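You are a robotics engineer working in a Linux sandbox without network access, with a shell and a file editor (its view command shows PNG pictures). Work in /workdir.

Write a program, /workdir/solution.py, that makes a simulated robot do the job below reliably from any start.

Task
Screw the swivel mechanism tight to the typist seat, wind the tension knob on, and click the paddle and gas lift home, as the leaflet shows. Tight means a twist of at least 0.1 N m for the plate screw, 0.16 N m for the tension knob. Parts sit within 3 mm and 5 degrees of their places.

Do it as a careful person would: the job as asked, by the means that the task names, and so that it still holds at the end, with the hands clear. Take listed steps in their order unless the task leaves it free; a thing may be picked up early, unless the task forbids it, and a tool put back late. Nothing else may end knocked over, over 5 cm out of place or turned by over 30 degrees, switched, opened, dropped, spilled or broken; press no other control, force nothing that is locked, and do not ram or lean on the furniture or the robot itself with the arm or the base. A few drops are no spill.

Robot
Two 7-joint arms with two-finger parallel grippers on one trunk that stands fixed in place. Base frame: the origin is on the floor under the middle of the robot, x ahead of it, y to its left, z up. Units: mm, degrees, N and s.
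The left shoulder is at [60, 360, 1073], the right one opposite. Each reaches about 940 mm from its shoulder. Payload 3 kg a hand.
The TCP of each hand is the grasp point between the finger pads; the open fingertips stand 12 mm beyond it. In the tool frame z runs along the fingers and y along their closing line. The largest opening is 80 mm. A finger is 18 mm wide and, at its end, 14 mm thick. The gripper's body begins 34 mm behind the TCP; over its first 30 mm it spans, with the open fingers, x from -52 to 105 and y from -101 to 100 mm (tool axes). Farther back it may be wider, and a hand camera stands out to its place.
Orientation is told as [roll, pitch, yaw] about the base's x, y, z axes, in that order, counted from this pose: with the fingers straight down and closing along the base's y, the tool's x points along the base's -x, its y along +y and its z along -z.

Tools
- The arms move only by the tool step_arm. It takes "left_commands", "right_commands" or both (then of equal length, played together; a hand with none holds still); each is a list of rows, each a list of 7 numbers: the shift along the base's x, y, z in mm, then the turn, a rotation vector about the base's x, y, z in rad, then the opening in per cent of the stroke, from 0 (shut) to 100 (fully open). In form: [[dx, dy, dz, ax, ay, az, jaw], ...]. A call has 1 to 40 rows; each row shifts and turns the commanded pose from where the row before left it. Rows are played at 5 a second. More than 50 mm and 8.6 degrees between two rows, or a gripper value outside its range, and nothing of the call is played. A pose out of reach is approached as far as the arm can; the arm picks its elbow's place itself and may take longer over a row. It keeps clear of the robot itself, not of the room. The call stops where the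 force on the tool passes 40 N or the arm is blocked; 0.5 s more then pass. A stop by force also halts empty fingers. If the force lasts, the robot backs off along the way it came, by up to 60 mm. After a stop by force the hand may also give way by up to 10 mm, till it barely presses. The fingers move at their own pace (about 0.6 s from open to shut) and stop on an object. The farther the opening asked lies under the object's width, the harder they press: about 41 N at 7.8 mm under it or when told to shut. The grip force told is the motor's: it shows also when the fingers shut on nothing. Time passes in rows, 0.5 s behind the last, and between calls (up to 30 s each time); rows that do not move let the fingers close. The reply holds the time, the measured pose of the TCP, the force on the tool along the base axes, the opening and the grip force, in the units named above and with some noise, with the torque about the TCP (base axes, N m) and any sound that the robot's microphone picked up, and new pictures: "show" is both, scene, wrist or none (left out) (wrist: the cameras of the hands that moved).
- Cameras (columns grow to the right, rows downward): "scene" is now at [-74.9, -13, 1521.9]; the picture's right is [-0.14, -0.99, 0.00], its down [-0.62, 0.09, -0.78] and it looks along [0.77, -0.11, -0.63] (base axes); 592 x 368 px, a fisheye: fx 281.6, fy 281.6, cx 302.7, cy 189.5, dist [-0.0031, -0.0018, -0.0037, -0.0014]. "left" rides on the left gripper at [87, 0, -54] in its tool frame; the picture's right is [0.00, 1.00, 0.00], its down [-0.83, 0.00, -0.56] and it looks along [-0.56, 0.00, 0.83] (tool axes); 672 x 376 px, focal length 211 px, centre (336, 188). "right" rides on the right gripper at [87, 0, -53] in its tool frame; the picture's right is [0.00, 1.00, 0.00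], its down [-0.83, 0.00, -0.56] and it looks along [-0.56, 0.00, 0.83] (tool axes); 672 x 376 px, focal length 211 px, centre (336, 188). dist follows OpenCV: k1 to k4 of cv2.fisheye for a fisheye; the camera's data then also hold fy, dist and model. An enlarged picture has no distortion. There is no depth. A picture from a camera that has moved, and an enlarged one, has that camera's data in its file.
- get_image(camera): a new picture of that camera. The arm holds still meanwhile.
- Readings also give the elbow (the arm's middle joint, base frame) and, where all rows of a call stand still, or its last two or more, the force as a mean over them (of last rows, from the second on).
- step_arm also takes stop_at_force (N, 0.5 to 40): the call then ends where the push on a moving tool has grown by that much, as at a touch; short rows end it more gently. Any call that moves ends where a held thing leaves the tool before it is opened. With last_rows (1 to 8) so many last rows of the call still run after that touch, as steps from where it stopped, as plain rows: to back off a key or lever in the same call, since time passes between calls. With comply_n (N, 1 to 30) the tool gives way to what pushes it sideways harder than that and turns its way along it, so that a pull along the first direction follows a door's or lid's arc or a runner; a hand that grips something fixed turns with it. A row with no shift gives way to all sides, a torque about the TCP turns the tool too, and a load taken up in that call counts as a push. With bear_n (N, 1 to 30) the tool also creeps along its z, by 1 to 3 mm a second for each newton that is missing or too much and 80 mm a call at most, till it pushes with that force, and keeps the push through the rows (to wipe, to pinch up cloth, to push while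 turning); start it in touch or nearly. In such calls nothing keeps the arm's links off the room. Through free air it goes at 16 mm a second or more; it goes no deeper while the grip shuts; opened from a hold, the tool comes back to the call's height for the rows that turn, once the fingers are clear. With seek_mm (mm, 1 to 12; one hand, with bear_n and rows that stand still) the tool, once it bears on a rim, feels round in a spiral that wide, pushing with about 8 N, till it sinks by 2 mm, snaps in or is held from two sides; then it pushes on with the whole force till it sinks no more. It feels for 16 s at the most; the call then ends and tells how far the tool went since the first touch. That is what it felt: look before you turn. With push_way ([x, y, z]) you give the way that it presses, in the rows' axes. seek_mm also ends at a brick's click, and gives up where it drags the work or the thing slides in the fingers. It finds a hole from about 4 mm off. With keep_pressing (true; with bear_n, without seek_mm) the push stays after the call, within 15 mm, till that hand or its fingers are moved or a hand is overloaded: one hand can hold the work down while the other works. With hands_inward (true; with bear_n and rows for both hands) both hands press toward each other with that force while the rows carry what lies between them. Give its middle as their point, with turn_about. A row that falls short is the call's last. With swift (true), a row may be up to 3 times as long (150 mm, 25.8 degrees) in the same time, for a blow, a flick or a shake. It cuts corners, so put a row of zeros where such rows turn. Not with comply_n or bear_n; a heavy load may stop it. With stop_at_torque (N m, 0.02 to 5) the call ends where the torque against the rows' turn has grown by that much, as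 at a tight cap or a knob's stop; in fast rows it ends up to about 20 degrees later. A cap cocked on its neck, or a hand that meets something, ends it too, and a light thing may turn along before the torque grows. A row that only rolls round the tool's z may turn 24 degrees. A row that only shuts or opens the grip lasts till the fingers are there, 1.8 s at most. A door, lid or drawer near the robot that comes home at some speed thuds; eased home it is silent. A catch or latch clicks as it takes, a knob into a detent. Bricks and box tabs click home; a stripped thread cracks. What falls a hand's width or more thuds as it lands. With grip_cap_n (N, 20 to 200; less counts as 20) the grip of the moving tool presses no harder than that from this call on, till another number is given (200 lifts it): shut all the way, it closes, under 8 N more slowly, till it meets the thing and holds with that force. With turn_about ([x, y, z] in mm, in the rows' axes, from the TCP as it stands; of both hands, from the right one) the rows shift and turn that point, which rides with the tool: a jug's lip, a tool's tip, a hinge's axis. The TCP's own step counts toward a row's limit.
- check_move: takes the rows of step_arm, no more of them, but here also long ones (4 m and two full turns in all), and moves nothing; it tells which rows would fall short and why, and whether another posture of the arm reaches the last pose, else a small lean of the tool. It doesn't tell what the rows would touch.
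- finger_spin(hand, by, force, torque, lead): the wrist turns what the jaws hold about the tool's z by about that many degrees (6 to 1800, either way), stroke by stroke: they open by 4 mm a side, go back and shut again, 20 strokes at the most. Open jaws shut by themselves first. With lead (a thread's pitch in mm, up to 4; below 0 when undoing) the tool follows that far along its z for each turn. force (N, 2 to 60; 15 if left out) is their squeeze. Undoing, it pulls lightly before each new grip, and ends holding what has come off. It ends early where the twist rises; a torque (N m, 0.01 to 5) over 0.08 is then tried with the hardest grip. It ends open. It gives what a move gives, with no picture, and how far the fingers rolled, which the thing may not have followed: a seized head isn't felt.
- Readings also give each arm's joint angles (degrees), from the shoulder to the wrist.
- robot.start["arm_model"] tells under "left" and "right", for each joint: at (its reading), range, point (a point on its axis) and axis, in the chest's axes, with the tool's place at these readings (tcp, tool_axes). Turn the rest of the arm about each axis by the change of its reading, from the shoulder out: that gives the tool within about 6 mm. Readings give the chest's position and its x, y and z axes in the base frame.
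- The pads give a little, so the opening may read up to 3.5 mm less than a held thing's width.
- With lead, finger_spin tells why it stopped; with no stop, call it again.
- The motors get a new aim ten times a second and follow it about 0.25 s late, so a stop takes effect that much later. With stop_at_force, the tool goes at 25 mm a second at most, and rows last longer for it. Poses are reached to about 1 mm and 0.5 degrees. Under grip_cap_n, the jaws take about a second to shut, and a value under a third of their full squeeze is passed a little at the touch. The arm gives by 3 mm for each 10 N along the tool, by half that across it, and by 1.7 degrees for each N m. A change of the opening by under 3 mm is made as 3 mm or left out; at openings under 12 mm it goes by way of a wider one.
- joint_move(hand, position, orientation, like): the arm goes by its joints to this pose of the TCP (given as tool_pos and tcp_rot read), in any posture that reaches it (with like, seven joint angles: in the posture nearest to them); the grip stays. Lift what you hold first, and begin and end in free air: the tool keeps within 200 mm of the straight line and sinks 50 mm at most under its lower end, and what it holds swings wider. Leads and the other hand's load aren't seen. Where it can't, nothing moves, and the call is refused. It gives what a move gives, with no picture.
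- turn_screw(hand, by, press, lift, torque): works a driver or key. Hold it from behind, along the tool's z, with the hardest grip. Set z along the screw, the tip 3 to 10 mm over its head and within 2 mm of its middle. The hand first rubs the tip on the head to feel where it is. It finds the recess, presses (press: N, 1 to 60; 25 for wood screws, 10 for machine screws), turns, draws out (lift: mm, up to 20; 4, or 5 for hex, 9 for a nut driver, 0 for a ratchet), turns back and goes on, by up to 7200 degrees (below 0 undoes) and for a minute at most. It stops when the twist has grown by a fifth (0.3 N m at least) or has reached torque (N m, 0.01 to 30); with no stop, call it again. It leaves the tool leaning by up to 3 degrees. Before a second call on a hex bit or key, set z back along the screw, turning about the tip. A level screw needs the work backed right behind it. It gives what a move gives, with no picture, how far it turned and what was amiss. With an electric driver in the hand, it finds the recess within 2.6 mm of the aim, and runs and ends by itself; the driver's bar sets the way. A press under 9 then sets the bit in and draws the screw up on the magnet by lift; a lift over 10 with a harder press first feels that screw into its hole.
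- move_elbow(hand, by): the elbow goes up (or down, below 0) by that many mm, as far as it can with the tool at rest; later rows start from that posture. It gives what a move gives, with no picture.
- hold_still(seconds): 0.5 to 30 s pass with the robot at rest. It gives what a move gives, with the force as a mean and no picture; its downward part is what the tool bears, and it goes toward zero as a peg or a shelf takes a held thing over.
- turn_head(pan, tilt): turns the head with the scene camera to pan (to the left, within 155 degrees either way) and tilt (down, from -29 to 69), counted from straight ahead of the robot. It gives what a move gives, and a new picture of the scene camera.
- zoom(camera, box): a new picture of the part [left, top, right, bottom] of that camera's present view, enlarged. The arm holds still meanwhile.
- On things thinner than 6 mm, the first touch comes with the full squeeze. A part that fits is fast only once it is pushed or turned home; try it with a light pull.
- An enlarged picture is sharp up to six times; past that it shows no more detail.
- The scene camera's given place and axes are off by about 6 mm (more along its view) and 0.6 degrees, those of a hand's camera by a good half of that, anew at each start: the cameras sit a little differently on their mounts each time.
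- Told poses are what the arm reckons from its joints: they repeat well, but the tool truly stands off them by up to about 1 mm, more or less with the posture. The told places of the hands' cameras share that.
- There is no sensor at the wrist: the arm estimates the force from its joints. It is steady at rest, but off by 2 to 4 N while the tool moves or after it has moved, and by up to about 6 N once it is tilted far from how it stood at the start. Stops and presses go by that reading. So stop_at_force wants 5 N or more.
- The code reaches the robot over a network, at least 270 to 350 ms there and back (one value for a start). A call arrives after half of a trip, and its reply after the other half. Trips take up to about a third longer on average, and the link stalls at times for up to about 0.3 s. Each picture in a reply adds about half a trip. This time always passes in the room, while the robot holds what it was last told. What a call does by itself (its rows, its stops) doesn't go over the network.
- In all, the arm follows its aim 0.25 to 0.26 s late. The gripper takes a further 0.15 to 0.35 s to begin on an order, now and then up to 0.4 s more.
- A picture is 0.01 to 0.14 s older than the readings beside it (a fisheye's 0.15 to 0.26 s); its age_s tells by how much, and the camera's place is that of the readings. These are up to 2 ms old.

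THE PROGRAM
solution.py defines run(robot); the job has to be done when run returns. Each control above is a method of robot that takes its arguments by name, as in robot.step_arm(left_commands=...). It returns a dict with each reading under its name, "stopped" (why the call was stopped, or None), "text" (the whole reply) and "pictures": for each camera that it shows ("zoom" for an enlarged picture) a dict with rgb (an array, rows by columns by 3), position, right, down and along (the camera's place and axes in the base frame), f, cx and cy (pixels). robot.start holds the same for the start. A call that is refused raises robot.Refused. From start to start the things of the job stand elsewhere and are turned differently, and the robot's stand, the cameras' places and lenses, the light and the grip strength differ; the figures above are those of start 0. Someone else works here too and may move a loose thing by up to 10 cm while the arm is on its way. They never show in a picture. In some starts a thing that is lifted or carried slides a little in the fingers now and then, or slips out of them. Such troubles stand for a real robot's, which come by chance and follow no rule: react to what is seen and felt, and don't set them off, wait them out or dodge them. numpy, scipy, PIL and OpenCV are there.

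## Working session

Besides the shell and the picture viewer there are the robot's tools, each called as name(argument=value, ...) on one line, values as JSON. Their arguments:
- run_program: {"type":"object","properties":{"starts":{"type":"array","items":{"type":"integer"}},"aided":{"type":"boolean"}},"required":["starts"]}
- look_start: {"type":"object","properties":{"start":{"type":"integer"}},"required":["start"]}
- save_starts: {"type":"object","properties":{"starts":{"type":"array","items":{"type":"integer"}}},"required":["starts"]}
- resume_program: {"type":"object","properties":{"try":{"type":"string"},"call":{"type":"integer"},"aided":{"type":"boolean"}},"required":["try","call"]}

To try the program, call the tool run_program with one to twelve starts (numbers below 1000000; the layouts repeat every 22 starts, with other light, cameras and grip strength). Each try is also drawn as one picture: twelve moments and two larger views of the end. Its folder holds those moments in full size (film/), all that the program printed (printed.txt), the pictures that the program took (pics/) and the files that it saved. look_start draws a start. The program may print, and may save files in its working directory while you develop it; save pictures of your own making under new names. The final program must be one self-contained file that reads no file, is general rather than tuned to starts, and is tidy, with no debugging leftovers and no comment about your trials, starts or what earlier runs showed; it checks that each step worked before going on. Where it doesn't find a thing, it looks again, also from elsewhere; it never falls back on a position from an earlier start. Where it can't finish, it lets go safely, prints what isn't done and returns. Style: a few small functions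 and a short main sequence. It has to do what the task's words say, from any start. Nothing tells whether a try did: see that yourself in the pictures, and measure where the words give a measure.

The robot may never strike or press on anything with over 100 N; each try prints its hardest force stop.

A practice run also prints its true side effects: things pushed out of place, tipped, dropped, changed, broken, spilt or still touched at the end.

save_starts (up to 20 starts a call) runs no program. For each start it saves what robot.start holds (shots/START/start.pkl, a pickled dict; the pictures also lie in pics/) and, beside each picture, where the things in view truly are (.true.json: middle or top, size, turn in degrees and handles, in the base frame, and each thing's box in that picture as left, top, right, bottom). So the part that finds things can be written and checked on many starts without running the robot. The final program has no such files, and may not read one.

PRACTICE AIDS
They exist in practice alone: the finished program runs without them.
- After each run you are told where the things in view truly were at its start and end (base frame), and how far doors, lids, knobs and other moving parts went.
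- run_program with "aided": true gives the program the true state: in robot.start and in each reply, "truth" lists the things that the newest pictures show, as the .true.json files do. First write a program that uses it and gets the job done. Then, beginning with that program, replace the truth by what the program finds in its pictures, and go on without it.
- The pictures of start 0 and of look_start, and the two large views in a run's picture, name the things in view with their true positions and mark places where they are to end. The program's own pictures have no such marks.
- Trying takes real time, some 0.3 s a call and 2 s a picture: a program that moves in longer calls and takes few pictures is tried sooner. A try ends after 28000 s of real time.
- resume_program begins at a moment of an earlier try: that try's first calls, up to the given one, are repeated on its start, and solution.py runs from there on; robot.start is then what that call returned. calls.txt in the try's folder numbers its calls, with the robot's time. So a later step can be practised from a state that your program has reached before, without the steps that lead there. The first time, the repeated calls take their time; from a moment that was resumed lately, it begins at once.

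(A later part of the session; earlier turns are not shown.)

```bash
cd /workdir && ls -la . src dev && cat src/a_head.py src/b_parts.py
```

```text
.:
total 64
drwxr-xr-x 10 agent agent  4096 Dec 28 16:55 .
drwxr-xr-x 22 root  root   4096 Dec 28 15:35 ..
drwxr-xr-x  2 agent agent  4096 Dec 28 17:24 __pycache__
drwxr-xr-x  2 agent agent  4096 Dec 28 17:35 dev
drwxr-xr-x  2 agent agent  4096 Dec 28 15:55 my
drwxr-xr-x  2 agent agent  4096 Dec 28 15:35 pics
drwxr-xr-x 27 agent agent  4096 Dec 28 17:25 runs
drwxr-xr-x 14 agent agent  4096 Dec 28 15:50 shots
-rw-r--r--  1 agent agent 23224 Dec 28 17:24 solution.py
drwxr-xr-x  2 agent agent  4096 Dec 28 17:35 src
drwxr-xr-x  3 agent agent  4096 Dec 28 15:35 start0

dev:
total 156
drwxr-xr-x  2 agent agent 4096 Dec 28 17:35 .
drwxr-xr-x 10 agent agent 4096 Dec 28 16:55 ..
-rwxr-xr-x  1 agent agent  255 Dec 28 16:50 build.sh
-rw-r--r--  1 agent agent 1715 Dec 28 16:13 cal1.py
-rw-r--r--  1 agent agent  787 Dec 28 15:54 e1.py
-rw-r--r--  1 agent agent 2301 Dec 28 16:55 e10.py
-rw-r--r--  1 agent agent 1320 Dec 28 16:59 e11.py
-rw-r--r--  1 agent agent  715 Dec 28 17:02 e12.py
-rw-r--r--  1 agent agent  651 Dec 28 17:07 e13.py
-rw-r--r--  1 agent agent  700 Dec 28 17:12 e14.py
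-rw-r--r--  1 agent agent 1098 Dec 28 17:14 e15.py
-rw-r--r--  1 agent agent  566 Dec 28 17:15 e16.py
-rw-r--r--  1 agent agent 1351 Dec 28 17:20 e17.py
-rw-r--r--  1 agent agent  984 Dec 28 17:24 e18.py
-rw-r--r--  1 agent agent 1017 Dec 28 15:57 e2.py
-rw-r--r--  1 agent agent 1067 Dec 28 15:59 e3.py
-rw-r--r--  1 agent agent  538 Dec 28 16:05 e4.py
-rw-r--r--  1 agent agent  922 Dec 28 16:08 e5.py
-rw-r--r--  1 agent agent 1481 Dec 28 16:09 e6.py
-rw-r--r--  1 agent agent 1068 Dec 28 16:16 e7.py
-rw-r--r--  1 agent agent 1159 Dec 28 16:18 e8.py
-rw-r--r--  1 agent agent 1705 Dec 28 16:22 e9.py
-rw-r--r--  1 agent agent 4631 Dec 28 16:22 explib.py
-rw-r--r--  1 agent agent  445 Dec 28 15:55 grid.py
-rw-r--r--  1 agent agent 2760 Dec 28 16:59 hooks.py
-rw-r--r--  1 agent agent 1105 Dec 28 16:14 m1.py
-rw-r--r--  1 agent agent 1259 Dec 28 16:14 m2.py
-rw-r--r--  1 agent agent  981 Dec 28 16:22 m3.py
-rw-r--r--  1 agent agent 1011 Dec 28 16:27 off.py
-rw-r--r--  1 agent agent  536 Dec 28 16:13 sheet.py
-rw-r--r--  1 agent agent 1122 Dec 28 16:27 t1.py
-rw-r--r--  1 agent agent 1214 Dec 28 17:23 t2.py
-rw-r--r--  1 agent agent 2761 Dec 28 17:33 t3.py
-rw-r--r--  1 agent agent 1626 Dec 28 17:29 t4.py
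-rw-r--r--  1 agent agent 1021 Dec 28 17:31 t5.py
-rw-r--r--  1 agent agent 1012 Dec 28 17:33 t6.py
-rw-r--r--  1 agent agent  530 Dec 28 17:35 t7.py
-rw-r--r--  1 agent agent 2280 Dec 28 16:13 vis.py

src:
total 52
drwxr-xr-x  2 agent agent  4096 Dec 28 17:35 .
drwxr-xr-x 10 agent agent  4096 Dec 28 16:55 ..
-rw-r--r--  1 agent agent  2375 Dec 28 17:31 a_head.py
-rw-r--r--  1 agent agent  2490 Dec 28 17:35 b_parts.py
-rw-r--r--  1 agent agent 10138 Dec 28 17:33 c_view.py
-rw-r--r--  1 agent agent  6903 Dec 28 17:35 d_arm.py
-rw-r--r--  1 agent agent  4390 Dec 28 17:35 e_scene.py
-rw-r--r--  1 agent agent  5546 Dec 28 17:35 f_find.py
"""Assemble the typist seat as the leaflet shows: mechanism, four screws, knob, paddle, gas lift.

Lengths are in mm, angles in degrees and forces in N. A pose is a 4 x 4 matrix in the base frame.
"""
from collections import namedtuple
from itertools import product

import cv2
import numpy as np
from scipy.optimize import least_squares
from scipy.spatial.transform import Rotation


class Trouble(Exception):
    """A step did not come out as it should."""


# ---------------------------------------------------------------- geometry

def shift(x=0.0, y=0.0, z=0.0):
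    pose = np.eye(4)
    pose[:3, 3] = x, y, z
    return pose


def turn(axes, *angles):
    pose = np.eye(4)
    pose[:3, :3] = Rotation.from_euler(axes, angles if len(angles) > 1 else angles[0], degrees=True).as_matrix()
    return pose


def level(x, y, z, yaw=0.0):
    return shift(x, y, z) @ turn('z', yaw)


def nudge(x):
    """The pose of a shift x[:3] and a rotation vector x[3:]."""
    pose = shift(*x[:3])
    pose[:3, :3] = Rotation.from_rotvec(x[3:], degrees=True).as_matrix()
    return pose


def apply(pose, points):
    return np.asarray(points, float) @ pose[:3, :3].T + pose[:3, 3]


def at(pose):
    return pose[:3, 3].copy()


def inverse(pose):
    return np.linalg.inv(pose)


def length(vector):
    return np.linalg.norm(vector, axis=-1)


def bearing(vector):
    return np.degrees(np.arctan2(vector[1], vector[0]))


def yaw_of(pose):
    return bearing(pose[:3, 0])


def wrap(angle):
    return (angle + 180) % 360 - 180


def hand_at(point, yaw, lean=0.0, roll=0.0):
    """The tool over a point, its camera toward yaw; it leans to the camera's side and rolls to a finger's."""
    return level(*point, yaw) @ turn('YX', lean, roll + 180)


def ring(radius, z, x=0.0, y=0.0, count=32):
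    angle = np.linspace(0, 2 * np.pi, count, endpoint=False)
    return np.c_[x + radius * np.cos(angle), y + radius * np.sin(angle), np.full(count, z)]


def lathe(*profile, x=0.0, y=0.0):
    return np.vstack([ring(radius, z, x, y) for radius, z in profile])


def prism(half_outline, bottom, top):
    """A convex piece whose outline is mirrored about the y axis."""
    return np.array([(side * x, y, z) for x, y in half_outline for side in (1, -1) for z in (bottom, top)], float)


def box(xs, ys, zs):
    return np.array([(x, y, z) for x in xs for y in ys for z in zs], float)



# ---------------------------------------------------------------- the parts, each in its own frame

# pieces: convex point sets that make up the outline; rests: the ways it lies on a level; grain: its finest detail
Part = namedtuple('Part', 'name pieces rests grain')

BENCH_HEIGHT, SEAT_HEIGHT, PLATE = 740.0, 55.0, 3.0
SEAT = box((-175, 175), (-162, 162), (-SEAT_HEIGHT, 0))
HOLES = np.array([[-56, -58, 0], [56, -58, 0], [70, 58, 0], [-70, 58, 0]], float)
STUD, SOCKET, TAB = np.array([0, -42, 58.0]), np.array([0, 27, 60.0]), np.array([127, -2, 38.0])
SCREW_TIP, DRIVER_TIP, LIFT_TIP = np.array([0, 0, -14.7]), np.array([0, 0, -220.0]), np.array([0, 0, -116.0])

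MECHANISM = Part('mechanism', [prism([(84, 74), (84, 44), (46, 26)], 0, PLATE), prism([(46, 26), (46, -29)], 0, PLATE),
                               prism([(46, -29), (70, -45), (70, -74)], 0, PLATE), prism([(24, 58), (24, -62)], 3, 28),
                               lathe((18.5, 28), (18.5, 60), y=27), box((25, 130), (-5.5, 1.5), (16, 18))],
                 [shift()], 2.0)
SCREW = Part('screw', [lathe((5.25, -2), (5.25, 2), (3.9, 3.1)), lathe((2.1, -14.7), (2.9, -13.7), (2.9, -2))],
             [shift(z=5.2) @ turn('y', 78)], 0.4)
KNOB = Part('knob', [lathe((19.7, 0), (20.7, 3), (20.7, 23), (19, 27))], [shift()], 1.2)
PADDLE = Part('paddle', [prism([(8.7, -10), (8.7, 10)], 0, 20), prism([(8.1, 10), (10.9, 28)], 0, 9),
                         prism([(10.9, 28), (18.7, 44), (21.1, 56), (18.3, 67), (8, 72)], 0, 9)], [shift()], 1.2)
LIFT = Part('gas lift', [lathe((12, -116), (13.3, -113), (14, -85), (14, -40)), lathe((25, -40), (25, 40), (23, 73))],
            [shift(z=25) @ turn('y', 90), shift(z=116), shift(z=79) @ turn('y', 180)], 2.0)
DRIVER = Part('driver', [box((-21, 21), (-21, 21), (-134, 0))], [shift(z=226)], 1.2)

# What is fixed to the bench, counted from the point of the bench under the electric driver.
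BENCH = box((-289, 400), (-182, 790), (-40, 0))
FIXTURES = {'bench': box((-289, 600), (-600, 1200), (-40, 0)), 'rack': box((-34, 34), (-138, 52), (0, 72)),
            'hand driver': box((-18, 18), (-103, -67), (72, 196)), 'way bar': box((-38, 28), (-6, 6), (100, 116)),
            'strip': box((-244, -94), (13, 43), (0, 16)), 'block': box((-216, -162), (-109, -35), (0, 34)),
            'leaflet': box((235, 400), (-100, 700), (0, 290)), 'other work': box((-289, 400), (790, 1200), (0, 80))}
UPRIGHTS = [lathe((12, 28), (12, 58), y=STUD[1]), box((122, 132), (-4, 0), (16, 38))]
```

```bash
cd /workdir && cat src/c_view.py
```

```text
# ---------------------------------------------------------------- pictures

class View:
    """A picture without distortion, with the place of its camera."""

    def __init__(self, picture, mount=np.eye(4)):
        self.rgb = picture['rgb'].astype(np.float32)
        self.f, self.centre = picture['f'], np.array([picture['cx'], picture['cy']])
        self.told = shift(*picture['position'])
        self.told[:3, :3] = Rotation.from_matrix(np.c_[picture['right'], picture['down'], picture['along']]).as_matrix()
        self.pose = self.told @ mount

    def project(self, points):
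        seen = (np.asarray(points, float) - at(self.pose)) @ self.pose[:3, :3]
        return self.centre + self.f * seen[..., :2] / np.maximum(seen[..., 2:], 1)

    def cast(self, points, z):
        """Where the lines of sight through the points meet the level z."""
        rays = np.asarray(points, float) - at(self.pose)
        return at(self.pose) + rays * (z - self.pose[2, 3]) / rays[..., 2:]

    def read(self, pixels, image):
        pixels = (pixels - 0.5).astype(np.float32)
        return cv2.remap(image, pixels[..., 0], pixels[..., 1], cv2.INTER_LINEAR, borderValue=(np.nan,) * 3)

    def plan(self, image, centre, half, step):
        """The image as seen from straight above on the level of centre, and the place of each of its pixels."""
        xs, ys = (np.arange(-h, h + step / 2, step) for h in np.broadcast_to(half, 2))
        grid = centre + np.stack(np.meshgrid(xs, ys, [0], indexing='ij'), -1)[:, :, 0]
        pixel = length(centre - at(self.pose)) / self.f
        return self.read(self.project(grid), blur(image, 0.4 * step / pixel)), grid

    def light(self):
        return np.log(self.rgb.mean(2) + 8)

    def warmth(self):
        """High on brass and wood, middling on the bench, low on black and grey; shadows change it little."""
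        logs = np.log(blur(self.rgb, 0.7) + 8)
        return (logs[..., 0] + logs[..., 1]) / 2 - logs[..., 2]

    def shade(self):
        """High on black and grey things, also where they gleam; low on the bench, also in shadow."""
        return -self.light() - 3 * self.warmth()

    def colours(self):
        """Brightness and two hues, scaled so that their edges count alike."""
        logs = np.log(self.rgb + 12)
        return logs @ np.array([[1 / 3, 1.5, 2], [1 / 3, 1.5, -2], [1 / 3, -3, 0]], np.float32)

    def gold(self):
        return self.rgb[..., 0] * 1.5 - self.rgb[..., 2]


def blur(image, sigma):
    return cv2.GaussianBlur(image, (0, 0), max(sigma, 0.1))


def contrast(image, inside, outside):
    """At each pixel, the mean under one mask less the mean under another."""
    kernel = (inside / inside.sum() - outside / outside.sum()).astype(np.float32)
    return cv2.filter2D(np.nan_to_num(image, nan=np.nanmedian(image)), -1, kernel)


def round_spots(image, step, inside, outside):
    """The contrast between two bands of radii."""
    size = int(outside[1] / step) + 1
    radius = np.hypot(*np.mgrid[-size:size + 1, -size:size + 1]) * step
    return contrast(image, *((radius >= low) & (radius <= high) for low, high in (inside, outside)))


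def match_pattern(spots, grid, pattern, yaws):
    """The level pose at which the weakest spot under the pattern is strongest, and that strength."""
    step, best = grid[1, 0, 0] - grid[0, 0, 0], (None, -np.inf)
    for yaw in yaws:
        moves = [np.array([[1, 0, -y], [0, 1, -x]]) for x, y, _ in apply(turn('z', yaw), pattern) / step]
        weakest = np.min([cv2.warpAffine(spots, move, spots.shape[::-1]) for move in moves], 0)
        if weakest.max() > best[1]:
            best = level(*grid.reshape(-1, 3)[weakest.argmax()], yaw), weakest.max()
    return best


def fit_circle(view, image, centre, radius, window):
    """The centre of a level disc that is brighter in the image than its surround, or None."""
    centre, spokes, wanted = np.array(centre, float), ring(1, 0, count=48), radius
    for reach in (window, window / 2, window / 3):
        radii = radius + np.arange(-reach, reach, 0.05)
        profiles = view.read(view.project(centre + spokes[:, None] * radii[:, None]), image)
        if np.isnan(profiles).any():
            return None
        fall = -np.gradient(cv2.GaussianBlur(profiles, (0, 0), 5, sigmaY=0.01), axis=1)
        edge, terms = radii[fall.argmax(1)], np.c_[spokes[:, :2], np.ones(len(spokes))]
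        fit = least_squares(lambda x: terms @ x - edge, [0, 0, radius], loss='cauchy', f_scale=reach / 6)
        centre[:2], radius = centre[:2] + fit.x[:2], fit.x[2]
    return centre if np.median(abs(fit.fun)) < 0.3 and abs(radius - wanted) < 0.9 else None


def fit_level(pattern, points):
    """The level pose that lays the pattern on the points."""
    cross = (points - points.mean(0)).T @ (pattern - pattern.mean(0))
    spin = turn('z', bearing([cross[0, 0] + cross[1, 1], cross[1, 0] - cross[0, 1]]))
    return shift(*points.mean(0) - apply(spin, pattern.mean(0))) @ spin


def triangulate(sightings):
    """The point nearest to the lines of sight, each a view and a point on the line."""
    across = [(np.eye(3) - np.outer(ray, ray) / (ray @ ray), point)
              for view, point in sightings for ray in [point - at(view.pose)]]
    return np.linalg.solve(sum(a for a, _ in across), sum(a @ point for a, point in across))


def hull(points):
    return cv2.convexHull(points.astype(np.float32), returnPoints=False)[:, 0]


def silhouette(view, pieces, pose, middle, step, size):
    """The part's mask in a plan around middle."""
    mask = np.zeros((2 * size + 1,) * 2, np.float32)
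    for piece in pieces:
        flat = (view.cast(apply(pose, piece), middle[2]) - middle)[:, 1::-1] / step + size
        cv2.fillConvexPoly(mask, np.round(flat[hull(flat)] * 16).astype(np.int32), 1, shift=4)
    return mask


def edge_field(image, sigma):
    """Edge directions as complex numbers of twice their angle, whichever side is the brighter."""
    down, across = np.gradient(blur(image, sigma).reshape(*image.shape[:2], -1), axis=(0, 1))
    return np.nan_to_num(((down + 1j * across) ** 2).sum(2))


def match_shape(view, part, rest, centre, reach):
    """Poses of the part, resting on the level of centre, that fit the edges in the view, each with its score."""
    points, step = apply(rest, np.vstack(part.pieces)), part.grain
    middle = centre + [0, 0, rest[2, 3] or points[:, 2].mean()]
    poses = [level(*centre, yaw) @ rest for yaw in range(0, 360, 6 if np.ptp(length(points[:, :2])) > 3 else 360)]
    extent = max(length(view.cast(apply(pose, np.vstack(part.pieces)), middle[2]) - middle).max() for pose in poses)
    image, grid = view.plan(view.colours(), middle, reach + extent, step)
    field = edge_field(image, 1.2)
    field /= abs(field) + 4 * np.median(abs(field[field != 0])) + 1e-4
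    scores = []
    for pose in poses:
        kernel = edge_field(silhouette(view, part.pieces, pose, middle, step, int(extent / step) + 5), 1.2)
        scores.append(sum(cv2.filter2D(take(field), -1, take(kernel), borderType=cv2.BORDER_CONSTANT)
                          for take in (np.real, np.imag)) / abs(kernel).sum())
    best, which = np.max(scores, 0), np.argmax(scores, 0)
    peaks = (best == cv2.dilate(best, np.ones((15, 15)))) & (abs(grid - middle).max(2) <= reach)
    return sorted(((score, shift(*spot - middle) @ poses[k]) for score, spot, k in
                   zip(best[peaks], grid[peaks], which[peaks])), key=lambda match: -match[0])


def outline(view, pieces, pose, spacing):
    """Points of the part that lie on its outline in the view, and the outward normals there."""
    flats = [view.project(apply(pose, piece)) for piece in pieces]
    hulls = [flat[hull(flat)].astype(np.float32) for flat in flats]
    points, normals = [], []
    for piece, flat, own in zip(pieces, flats, hulls):
        order = hull(flat)
        order = np.r_[order, order[0]]
        run = np.r_[0, np.cumsum(length(np.diff(flat[order], axis=0)))]
        for s in np.arange(spacing / 2, run[-1], spacing):
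            k = np.searchsorted(run, s) - 1
            share, (a, b) = (s - run[k]) / (run[k + 1] - run[k]), order[k:k + 2]
            edge = flat[b] - flat[a]
            normal = np.array([edge[1], -edge[0]]) / length(edge)
            probe = tuple(map(float, flat[a] + share * edge + 1.5 * normal))
            if all(cv2.pointPolygonTest(other, probe, False) < 0 for other in hulls):
                points.append(piece[a] + share * (piece[b] - piece[a]))
                normals.append(normal)
    return np.array(points), np.array(normals)


def edges_near(view, image, pieces, pose, window):
    """Outline points of the part, their normals, how far along these the image has an edge, and its weight.

    In a grey image the part has to be the brighter side of the edge, in a coloured one any edge counts.
    """
    scale = view.f / length(at(pose) - at(view.pose))
    points, normals = outline(view, pieces, pose, 4)
    pixels, steps = view.project(apply(pose, points)), np.linspace(-window, window, 41) * scale
    profiles = view.read(pixels[:, None] + normals[:, None] * steps[:, None], blur(image, window * scale / 8))
    fall = -np.gradient(profiles, axis=1)
    fall = np.nan_to_num(length(fall) if fall.ndim == 3 else fall)
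    weights = np.sqrt(np.clip(fall.max(1) / max(np.percentile(fall.max(1), 60), 1e-9), 0, 1)) / scale
    return points, normals, (pixels * normals).sum(1) + steps[fall.argmax(1)], weights


def fit_outline(sights, pieces, place, guess, windows):
    """The x at which the part's pose place(x) fits the edges best; each sight is a view and an image of it."""
    x = np.array(guess, float)
    for window in windows:
        edges, start = [(view, *edges_near(view, image, pieces, place(x), window)) for view, image in sights], x

        def misses(x):
            return np.concatenate([((view.project(apply(place(x), points)) * normals).sum(1) - found) * weights
                                   for view, points, normals, found, weights in edges] + [0.02 * (x - start)])
        x = least_squares(misses, x, loss='cauchy', f_scale=window / 5).x
    return x
```

```bash
cd /workdir && cat src/d_arm.py src/e_scene.py
```

```text
# ---------------------------------------------------------------- the arms

CAMERA = np.array([[0, -0.829, -0.559, 87], [1, 0, 0, 0], [0, -0.559, 0.829, -54], [0, 0, 0, 1]])
STROKE, FINGERTIP, LONGEST_STRETCH = 80.0, 12.5, 708.0
HAND = np.vstack([box((-20, 20), np.linspace(-101, 101, 11), (-34, -64, -100)),
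                  box((-52, -36), (-45, -22, 0, 22, 45), (-44, -75)), box((45, 65, 86), (-30, 0, 30), (-41,)),
                  box((105,), (-30, 0, 30), (-54, -80)), ring(50, -110, count=12), ring(55, -150, count=12),
                  ring(62, -200, count=12), ring(62, -260, count=12)])


def fingers(opening):
    inner = opening / 2
    return np.vstack([box((-9, 0, 9), (-inner - thickness, -inner, inner, inner + thickness), (z,))
                      for z, thickness in ((FINGERTIP, 14), (3, 14), (-6, 16), (-20, 26))])


class Arm:
    """One arm with its gripper and its camera."""

    def __init__(self, robot, side, readings):
        self.robot, self.side, self.readings = robot, side, readings
        self.sign = 1 if side == 'left' else -1
        self.shoulder = np.add(readings['chest position'], readings['arm_model'][side]['point'][0])
        self.mount, self.bench = np.eye(4), BENCH_HEIGHT
        self.opening, self.aim = min(self.width, STROKE), self.pose
        self.load = self.held = None

    @property
    def pose(self):
        return shift(*self.readings[self.side + '_tool_pos']) @ turn('xyz', *self.readings[self.side + '_tcp_rot']) \
            @ turn('y', 180)

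    @property
    def width(self):
        return self.readings[self.side + '_gripper_width']

    @property
    def force(self):
        return np.array(self.readings[self.side + '_contact_force'])

    def call(self, control, **arguments):
        reply = getattr(self.robot, control)(**arguments)
        self.readings.update(reply)
        return reply

    def use(self, control, **arguments):
        """A control that moves this hand by itself."""
        reply = self.call(control, hand=self.side, **arguments)
        self.aim = self.pose
        return reply

    def outward(self, point):
        return bearing(point - self.shoulder)

    def wrist(self, pose):
        """Where the wrist lies when it is turned toward the shoulder."""
        flange = apply(pose, [0, 0, -207])
        aside = np.cross(pose[:3, 2], np.cross(self.shoulder - flange, pose[:3, 2]))
        return flange + 88 * aside / length(aside)

    def overreach(self, pose):
        return length(self.wrist(pose) - self.shoulder) - LONGEST_STRETCH

    def split(self, pose):
        """The tool's lean as a rotation vector, and its yaw from the middle of the last joint's range."""
        axis = np.cross([0, 0, -1], pose[:3, 2])
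        lean = axis / max(length(axis), 1e-9) * np.degrees(np.arctan2(length(axis), -pose[2, 2]))
        return lean, wrap(yaw_of(nudge(np.r_[0, 0, 0, -lean]) @ pose) - self.outward(at(pose)) - 135 * self.sign)

    def reaches(self, pose):
        return self.overreach(pose) <= 0 and abs(self.split(pose)[1]) <= 150

    def path(self, start, end, step=40.0, rows=1):
        """Poses along a straight move, one for each row; the hand turns the way that its last joint allows."""
        (lean0, yaw0), (lean1, yaw1) = self.split(start), self.split(end)
        yaw0, yaw1 = (yaw + self.outward(at(pose)) + 135 * self.sign for yaw, pose in ((yaw0, start), (yaw1, end)))
        if abs(wrap(yaw1 - yaw0)) < 15:
            yaw1 = yaw0 + wrap(yaw1 - yaw0)
        angle = abs(yaw1 - yaw0) + length(lean1 - lean0)
        count = int(np.ceil(max(length(at(end) - at(start)) / step, angle / min(8, step), rows)))
        return [nudge(np.r_[at(start) + s * (at(end) - at(start)), lean0 + s * (lean1 - lean0)])
                @ hand_at((0, 0, 0), yaw0 + s * (yaw1 - yaw0)) for s in np.arange(1, count + 1) / count]

    def drawn_in(self, pose):
        """The pose, moved toward the shoulder as far as the arm's length demands."""
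        inward = (self.shoulder - self.wrist(pose)) * [1, 1, 0]
        return shift(*inward / length(inward) * 1.1 * max(self.overreach(pose), 0)) @ pose

    def commands(self, poses):
        poses = [self.aim] + list(poses)
        return {self.side + '_commands': [
            [*map(float, at(b) - at(a)), *map(float, Rotation.from_matrix(b[:3, :3] @ a[:3, :3].T).as_rotvec()),
             float(self.opening / STROKE * 100)] for a, b in zip(poses, poses[1:])]}

    def arrived(self, goal, reply):
        """Keep track of the commanded pose; after a stop or a push it is the measured one."""
        near = not reply['stopped'] and length(at(self.pose) - at(goal)) < 1.2
        self.aim = shift(*0.25 * (at(self.pose) - at(goal))) @ goal if near else self.pose

    def play(self, poses, **options):
        for first in range(0, len(poses), 40):
            part = poses[first:first + 40]
            reply = self.call('step_arm', **self.commands(part), **options)
            self.arrived(part[-1], reply)
            if reply['stopped']:
                break
        return reply

    def follow(self, poses):
        stopped = self.play(poses)['stopped']
        if stopped or length(at(self.pose) - at(poses[-1])) > 8:
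            raise Trouble(f'the {self.side} hand did not get where it should: {stopped or "out of reach"}')

    def move(self, *goals, step=40.0):
        self.follow([pose for a, b in zip((self.aim,) + goals, goals) for pose in self.path(a, b, step)])

    def settle(self, goal, within=0.35):
        """Come down on a pose until the readings show the tool over it."""
        for _ in range(6):
            self.move(shift(z=2) @ goal, goal, step=3)
            if length((at(self.pose) - at(goal))[:2]) <= within:
                break

    def feel(self, goal, force=6, step=1.0):
        """Move slowly; tells whether something was touched on the way."""
        return bool(self.play(self.path(self.aim, goal, step), stop_at_force=force)['stopped'])

    def bear(self, force, rows=8, **options):
        """Push straight down with a force, for so many rows."""
        reply = self.play([self.aim] * rows, bear_n=force, push_way=[0, 0, -1], **options)
        self.aim = self.pose
        return reply

    def grip(self, opening):
        self.opening = opening
        self.play([self.aim] * 3)
        return self.width

    def shoot(self, point, half):
        """An enlarged picture that shows so many mm to each side of a point."""
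        seen = apply(inverse(self.pose @ CAMERA @ self.mount), point)
        size = np.array([336.0, 188.0])
        reach = size * np.clip(211 * half / max(seen[2], 1) / size[1], 1 / 6, 1)
        middle = np.clip(size + 211 * seen[:2] / max(seen[2], 1), reach, 2 * size - reach)
        reply = self.robot.zoom(camera=self.side, box=[*map(float, middle - reach), *map(float, middle + reach)])
        return View(reply['pictures']['zoom'], self.mount)


# ---------------------------------------------------------------- the workplace, and moving about in it

def solid(pose, points, rounding=0.0):
    """The box around some points, with its upright edges rounded."""
    half = np.ptp(points, axis=0) / 2
    return inverse(pose @ shift(*points.min(0) + half)), half, min(rounding, *half[:2])


def gap(solids, points):
    """How far each point is from the nearest solid."""
    gaps = []
    for inward, half, rounding in solids:
        beyond = abs(apply(inward, points)) - half
        flat = beyond[..., :2] + rounding
        gaps.append(np.maximum(length(np.maximum(flat, 0)) + np.minimum(flat.max(-1), 0) - rounding, beyond[..., 2]))
    return np.min(gaps, 0)


class Thing:
    """A part, and where it was last seen or put."""

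    def __init__(self, part, pose=None):
        self.part, self.pose, self.done = part, pose, False

    def solids(self):
        pieces = self.part.pieces + (UPRIGHTS if self.part is MECHANISM else [])
        return [solid(self.pose, piece, 99 * (len(piece) > 30)) for piece in pieces]


class Scene:
    """The two arms and all that is known of the things around them."""

    def __init__(self, robot):
        readings = dict(robot.start)
        self.robot, self.seat, self.station = robot, None, None
        self.arms = self.left, self.right = Arm(robot, 'left', readings), Arm(robot, 'right', readings)
        self.mechanism, self.knob, self.paddle, self.lift, self.driver = map(
            Thing, (MECHANISM, KNOB, PADDLE, LIFT, DRIVER))
        self.screws = []

    def things(self):
        loads = [arm.load for arm in self.arms]
        return [thing for thing in (self.mechanism, self.knob, self.paddle, self.lift, self.driver, *self.screws)
                if thing.pose is not None and thing not in loads]

    def solids(self, *but):
        solids = [solid(self.station, points) for name, points in FIXTURES.items() if name not in but]
        solids += [] if 'seat' in but else [solid(self.seat, SEAT, 60)]
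        return solids + [each for thing in self.things() if thing not in but for each in thing.solids()]


def room(solids, arm, pose, opening=None):
    """The least gap between the solids and the hand with its load, if it stood at the pose."""
    points = [fingers(arm.opening if opening is None else opening)]
    points += [apply(arm.held, piece) for piece in arm.load.part.pieces] if arm.load else []
    return min(gap(solids, apply(pose, np.vstack(points))).min(), gap(solids, apply(pose, HAND)).min() - 4,
               gap(solids, arm.wrist(pose)) - 70)


def travel(scene, arm, goal):
    """Go up, across and down to the goal, no higher than the things in between demand."""
    solids = scene.solids()
    for height in max(arm.aim[2, 3], goal[2, 3]) + np.arange(0, 420, 20):
        start, end = (shift(z=height - pose[2, 3]) @ pose for pose in (arm.aim, goal))
        across = [arm.drawn_in(pose) for pose in [start] + arm.path(start, end, 25)]
        if all(room(solids, arm, pose) > 12 for pose in across):
            return arm.follow(arm.path(arm.aim, across[0]) + across[1:] + arm.path(across[-1], goal))
    raise Trouble(f'no free way for the {arm.side} hand')


def park(scene, arm):
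    travel(scene, arm, hand_at((350, 450 * arm.sign, 1150), 180))


def look(scene, arm, point, half, distance=None, slant=0.0, side=0.0):
    """A picture of so many mm around a point, from above or at a slant from one side."""
    distance, solids, options = distance or 130 + 1.3 * half, scene.solids(), []
    wanted = apply(turn('yz', slant, side), [0, 0, 1])
    for yaw, lean, off in product(range(0, 360, 30), range(-45, 46, 15), (-16, -8, 0)):
        camera = hand_at((0, 0, 0), yaw, lean) @ CAMERA
        eye = point - distance * (camera @ turn('x', -off))[:3, 2]
        pose = hand_at(eye - at(camera), yaw, lean)
        if arm.reaches(pose):
            turning = abs(arm.split(pose)[1] - arm.split(arm.aim)[1])
            options.append((60 * length((eye - point) / distance - wanted) + 0.03 * turning + 0.1 * abs(lean), eye, pose))
    for _, eye, pose in sorted(options, key=lambda option: option[0]):
        if min(room(solids, arm, shift(z=rise) @ pose) for rise in (0, 50, 100)) > 15:
            travel(scene, arm, pose)
            return arm.shoot(point, half)
    raise Trouble(f'the {arm.side} hand finds no place to look from')
```

```bash
cd /workdir && cat src/f_find.py dev/hooks.py dev/build.sh dev/off.py dev/grid.py
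```

```text
# ---------------------------------------------------------------- finding things

def inserts_in(view, seat, window=5.0):
    """The seat's brass inserts that the view shows, by their number."""
    gold, found = view.gold(), {}
    for k, guess in enumerate(apply(seat, HOLES)):
        image, grid = view.plan(gold, guess, window + 13, 0.5)
        spots = round_spots(image, 0.5, (4.5, 7.5), (9, 12))[26:-26, 26:-26]
        centre = fit_circle(view, gold, grid[26:-26, 26:-26].reshape(-1, 3)[spots.argmax()], 8, 2)
        if centre is not None:
            found[k] = centre
    return found


def seat_in(view, near, half):
    """The seat's pose from the pattern of its inserts, or None."""
    image, grid = view.plan(view.warmth() + view.light() / 3, near, half, 1.5)
    spots = cv2.dilate(round_spots(image, 1.5, (0, 8), (11, 20)), np.ones((3, 3)))
    dark = blur(np.nan_to_num(view.plan(view.shade(), near, half, 1.5)[0], nan=-9), 12)
    pose, strength = match_pattern(spots * (dark > np.percentile(dark, 60)), grid, HOLES, np.arange(0, 360, 1.5))
    return pose if strength > 0.1 else None


def driver_in(view, near, half):
    """Roughly the point of the bench under the red driver, whose top is its highest red in the view; or None."""
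    red = view.colours()[..., 2]
    count, labels, stats, _ = cv2.connectedComponentsWithStats((red - np.median(red) > 1.5).astype(np.uint8))
    for k in 1 + np.argsort(-stats[1:, cv2.CC_STAT_AREA]):
        left, top, width, height, _ = stats[k]
        pixel = np.array([np.nonzero(labels[top:top + width // 2] == k)[1].mean(), top + width / 3])
        foot = view.cast(apply(view.pose, np.r_[(pixel - view.centre) / view.f, 1]), near[2] + 226) - [0, 0, 226]
        if height > 1.5 * width and (abs(foot - near)[:2] < half).all():
            return foot
    return None


def overview(scene):
    """Find the seat and the driver's station with the head camera."""
    for pan, tilt in ((0, 42), (-12, 38), (12, 46), (-25, 42)):
        scene.robot.turn_head(pan=pan, tilt=tilt)
        view = View(scene.robot.zoom(camera='scene', box=[170, 70, 440, 290])['pictures']['zoom'])
        scene.seat = seat_in(view, np.array([740, 0, BENCH_HEIGHT + SEAT_HEIGHT]), (260, 400))
        foot = None if scene.seat is None else driver_in(view, at(scene.seat) - [0, 270, SEAT_HEIGHT], (250, 220))
        if foot is not None:
            scene.station = shift(*foot)
            scene.driver.pose = scene.station @ DRIVER.rests[0]
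            return
    raise Trouble('the seat and the driver were not found')


def fit_mount(arm, sights, seat, top=None):
    """Set the camera's error on its mount from sights of the inserts; gives the seat's pose."""
    def misses(x):
        holes, terms = apply(seat @ level(*x[6:]), HOLES), [[0.1 * x[2] if top is None else 3 * (seat[2, 3] + x[8] - top)]]
        for view, k, pixel in sights:
            view.pose = view.told @ nudge(x[:6])
            terms.append((view.project(holes[k]) - pixel) * length(holes[k] - at(view.pose)) / view.f)
        return np.concatenate(terms)
    fit = least_squares(misses, np.zeros(10), loss='cauchy', f_scale=0.5)
    if np.median(abs(fit.fun)) > 0.4:
        raise Trouble('the views of the inserts do not agree')
    arm.mount = nudge(fit.x[:6])
    return seat @ level(*fit.x[6:])


def calibrate(scene, arm):
    """Learn how the hand's camera sits and how high the bench is, by looking at the seat and touching it."""
    outward, sights = arm.outward(at(scene.seat)), []
    for distance, spin in ((230, 0), (200, -130), (200, 130), (130, 130), (130, 0), (130, -130)):
        aimed = hand_at(at(scene.seat), outward + 180, 25) @ turn('z', 180 - 135 * arm.sign + spin)
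        travel(scene, arm, arm.drawn_in(aimed @ shift(z=-distance)))
        view = arm.shoot(at(scene.seat), 120 if sights else 200)
        scene.seat = scene.seat if sights else seat_in(view, at(scene.seat), 220)
        if scene.seat is None:
            raise Trouble('the seat was lost')
        sights += [(view, k, view.project(centre)) for k, centre in inserts_in(view, scene.seat, 14).items()]
    if len(sights) < 14:
        raise Trouble('too few of the inserts were seen')
    scene.seat = fit_mount(arm, sights, scene.seat)
    touch = hand_at(at(scene.seat) + [0, 0, FINGERTIP], outward + 180) @ shift(100)
    arm.opening = 20
    travel(scene, arm, shift(z=12) @ touch)
    if not arm.feel(shift(z=-12) @ touch):
        raise Trouble('the seat was not felt')
    top = arm.pose[2, 3] - FINGERTIP
    arm.move(shift(z=20) @ touch)
    scene.seat, arm.bench = fit_mount(arm, sights, scene.seat, top), top - SEAT_HEIGHT


def refined(views, part, pose, windows):
    """The pose of a resting part, shifted and turned on its level till its outline fits the views."""
    def place(x):
        return level(pose[0, 3] + x[0], pose[1, 3] + x[1], 0, x[2]) @ shift(*-at(pose) * [1, 1, 0]) @ pose
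    sights = [(view, view.colours()) for view in views]
    return place(fit_outline(sights, part.pieces, place, np.zeros(3), np.multiply(windows, part.grain)))


def extent(part):
    return length(np.vstack(part.pieces)).max()


def spot(view, part, near, reach):
    """The score and pose of the best match for a part that rests near a point of a level."""
    matches = [match for rest in part.rests for match in match_shape(view, part, rest, near, reach)[:1]]
    score, pose = max(matches, key=lambda match: match[0], default=(0, None))
    return score, pose if pose is None else refined([view], part, pose, (4, 2, 1))

# ======== dev hooks
import pickle, os
from PIL import Image
np.set_printoptions(precision=2, suppress=True, linewidth=200)
LOG=[]
def keep(view,name,**extra):
    LOG.append(dict(name=name,rgb=view.rgb.astype(np.uint8),f=view.f,centre=view.centre,told=view.told,pose=view.pose,**extra))
    pickle.dump(LOG,open('log.pkl','wb'))
    return view
def draw(view,name,pieces=None,pose=None,marks=()):
    im=view.rgb.astype(np.uint8).copy()
    if pieces is not None:
        for u in view.project(apply(pose,outline(view,pieces,pose,5)[0])): cv2.circle(im,(int(u[0]),int(u[1])),0,(255,0,255),-1)
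    for m in marks:
        u=view.project(m); cv2.drawMarker(im,(int(u[0]),int(u[1])),(0,255,0),cv2.MARKER_CROSS,9)
    n=len([f for f in os.listdir('.') if f.startswith('d') and f.endswith('.png')])
    Image.fromarray(im).save(f'd{n:02d}_{name}.png')
def truth(robot,name=None,cam='scene'):
    T=robot.get_image(camera=cam)['truth']
    return [t for t in T if name is None or t['name'].startswith(name)]
def tell(robot,name,cam='scene'):
    print('TRUTH',name,[(t['centre'],t.get('yaw'),t.get('tilt')) for t in truth(robot,name,cam)])
def brief(r):
    print('  >',' | '.join(l for l in r['text'].split('\n') if not l.startswith(('left_','right_','chest','head','clock','left joints','right joints','stops so')))[:600])
def show(a,tag=''):
    r=a.readings; h=a.side
    print(tag,r['clock'],r[h+'_tool_pos'],r[h+'_tcp_rot'],'F',r[h+'_contact_force'],'w',a.width,r[h+'_gripper_force'],'q',[int(q) for q in r[h+'_joint angles']])
def true_pose(robot,name,z):
    t=truth(robot,name)[0]; return level(*t['centre'][:2],z,t['yaw'])
def aimed(point,distance,lean,azimuth,spin):
    return hand_at(point,azimuth+180,lean)@turn('z',spin)@shift(z=-distance)
def calib(arm,seat):
    az=bearing(at(seat)-arm.shoulder); views=[]
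    for lean,daz,roll,dist in ((25,0,0,170),(25,0,70,170),(40,35,40,170),(25,0,-70,170),(40,-35,-40,170),(15,0,0,110)):
        arm.play(arm.path(arm.aim,aimed(at(seat),dist,lean,az+daz,roll))); views.append(arm.shoot(at(seat),105))
    arm.mount,seat,e=fit_mount(views,seat)
    print('mount',arm.side,at(arm.mount),Rotation.from_matrix(arm.mount[:3,:3]).as_rotvec(degrees=True),at(seat),round(yaw_of(seat),2),round(e,3))
    return seat
def save(**k): pickle.dump(k,open('/tmp/state.pkl','wb'))
def look_pose(point,distance,yaw,lean):
    """camera at this distance from the point, which is in the middle of its view"""
    return hand_at(point,yaw,lean)@shift(*-apply(CAMERA,[0,0,distance]))
def resume(robot,path='/tmp/state.pkl'):
    R=dict(robot.hold_still(seconds=.5)); R['arm_model']=pickle.load(open('/workdir/shots/0/start.pkl','rb'))['arm_model']
    return Arm(robot,'left',R),Arm(robot,'right',R),pickle.load(open(path,'rb'))
#!/bin/bash
# dev/build.sh experiment.py  -> solution.py for practice; without argument the plain program
cd /workdir
if [ -z "$1" ]; then cat src/*.py > solution.py; else cat src/*.py dev/hooks.py "$@" > solution.py; fi
python3 -m py_compile solution.py
# offline helpers: loads the sources
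import sys,glob,pickle; sys.path.insert(0,'/workdir/dev')
for f in sorted(glob.glob('/workdir/src/*.py')): exec(compile(open(f).read(),f,'exec'))
from sheet import sheet
np.set_printoptions(precision=2, suppress=True, linewidth=200)
def unlog(e):
    v=View.__new__(View); v.rgb=e['rgb'].astype(np.float32); v.f=e['f']; v.centre=e['centre']; v.told=e['told']; v.pose=e['pose']; return v
def overlay(view,pieces,pose,crop=None,size=200,img=None):
    im=(view.rgb if img is None else np.dstack([img]*3) if img.ndim==2 else img).clip(0,255).astype(np.uint8)
    u=view.project(apply(pose,outline(view,pieces,pose,3)[0]))
    if crop:
        c=view.project(at(pose)); s=size/(2*crop*view.f/length(at(pose)-at(view.pose)))
        im=cv2.warpAffine(im,np.array([[s,0,size/2-s*(c[0]-.5)],[0,s,size/2-s*(c[1]-.5)]]),(size,size),flags=cv2.INTER_CUBIC); u=(u-c)*s+size/2+.5
    else: im=im.copy()
    for p in u: cv2.circle(im,(int(p[0]),int(p[1])),0,(255,0,255),-1)
    return im
import sys
from PIL import Image, ImageDraw
out,cols=sys.argv[1],int(sys.argv[2]); fs=sys.argv[3:]
ims=[Image.open(f).convert('RGB') for f in fs]
w=max(i.width for i in ims); h=max(i.height for i in ims)
rows=-(-len(ims)//cols)
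g=Image.new('RGB',(w*cols,h*rows))
for k,(i,f) in enumerate(zip(ims,fs)):
    g.paste(i,(k%cols*w,k//cols*h)); ImageDraw.Draw(g).text((k%cols*w+3,k//cols*h+2),'/'.join(f.split('/')[-2:]),fill=(255,0,255))
g.save(out)
```

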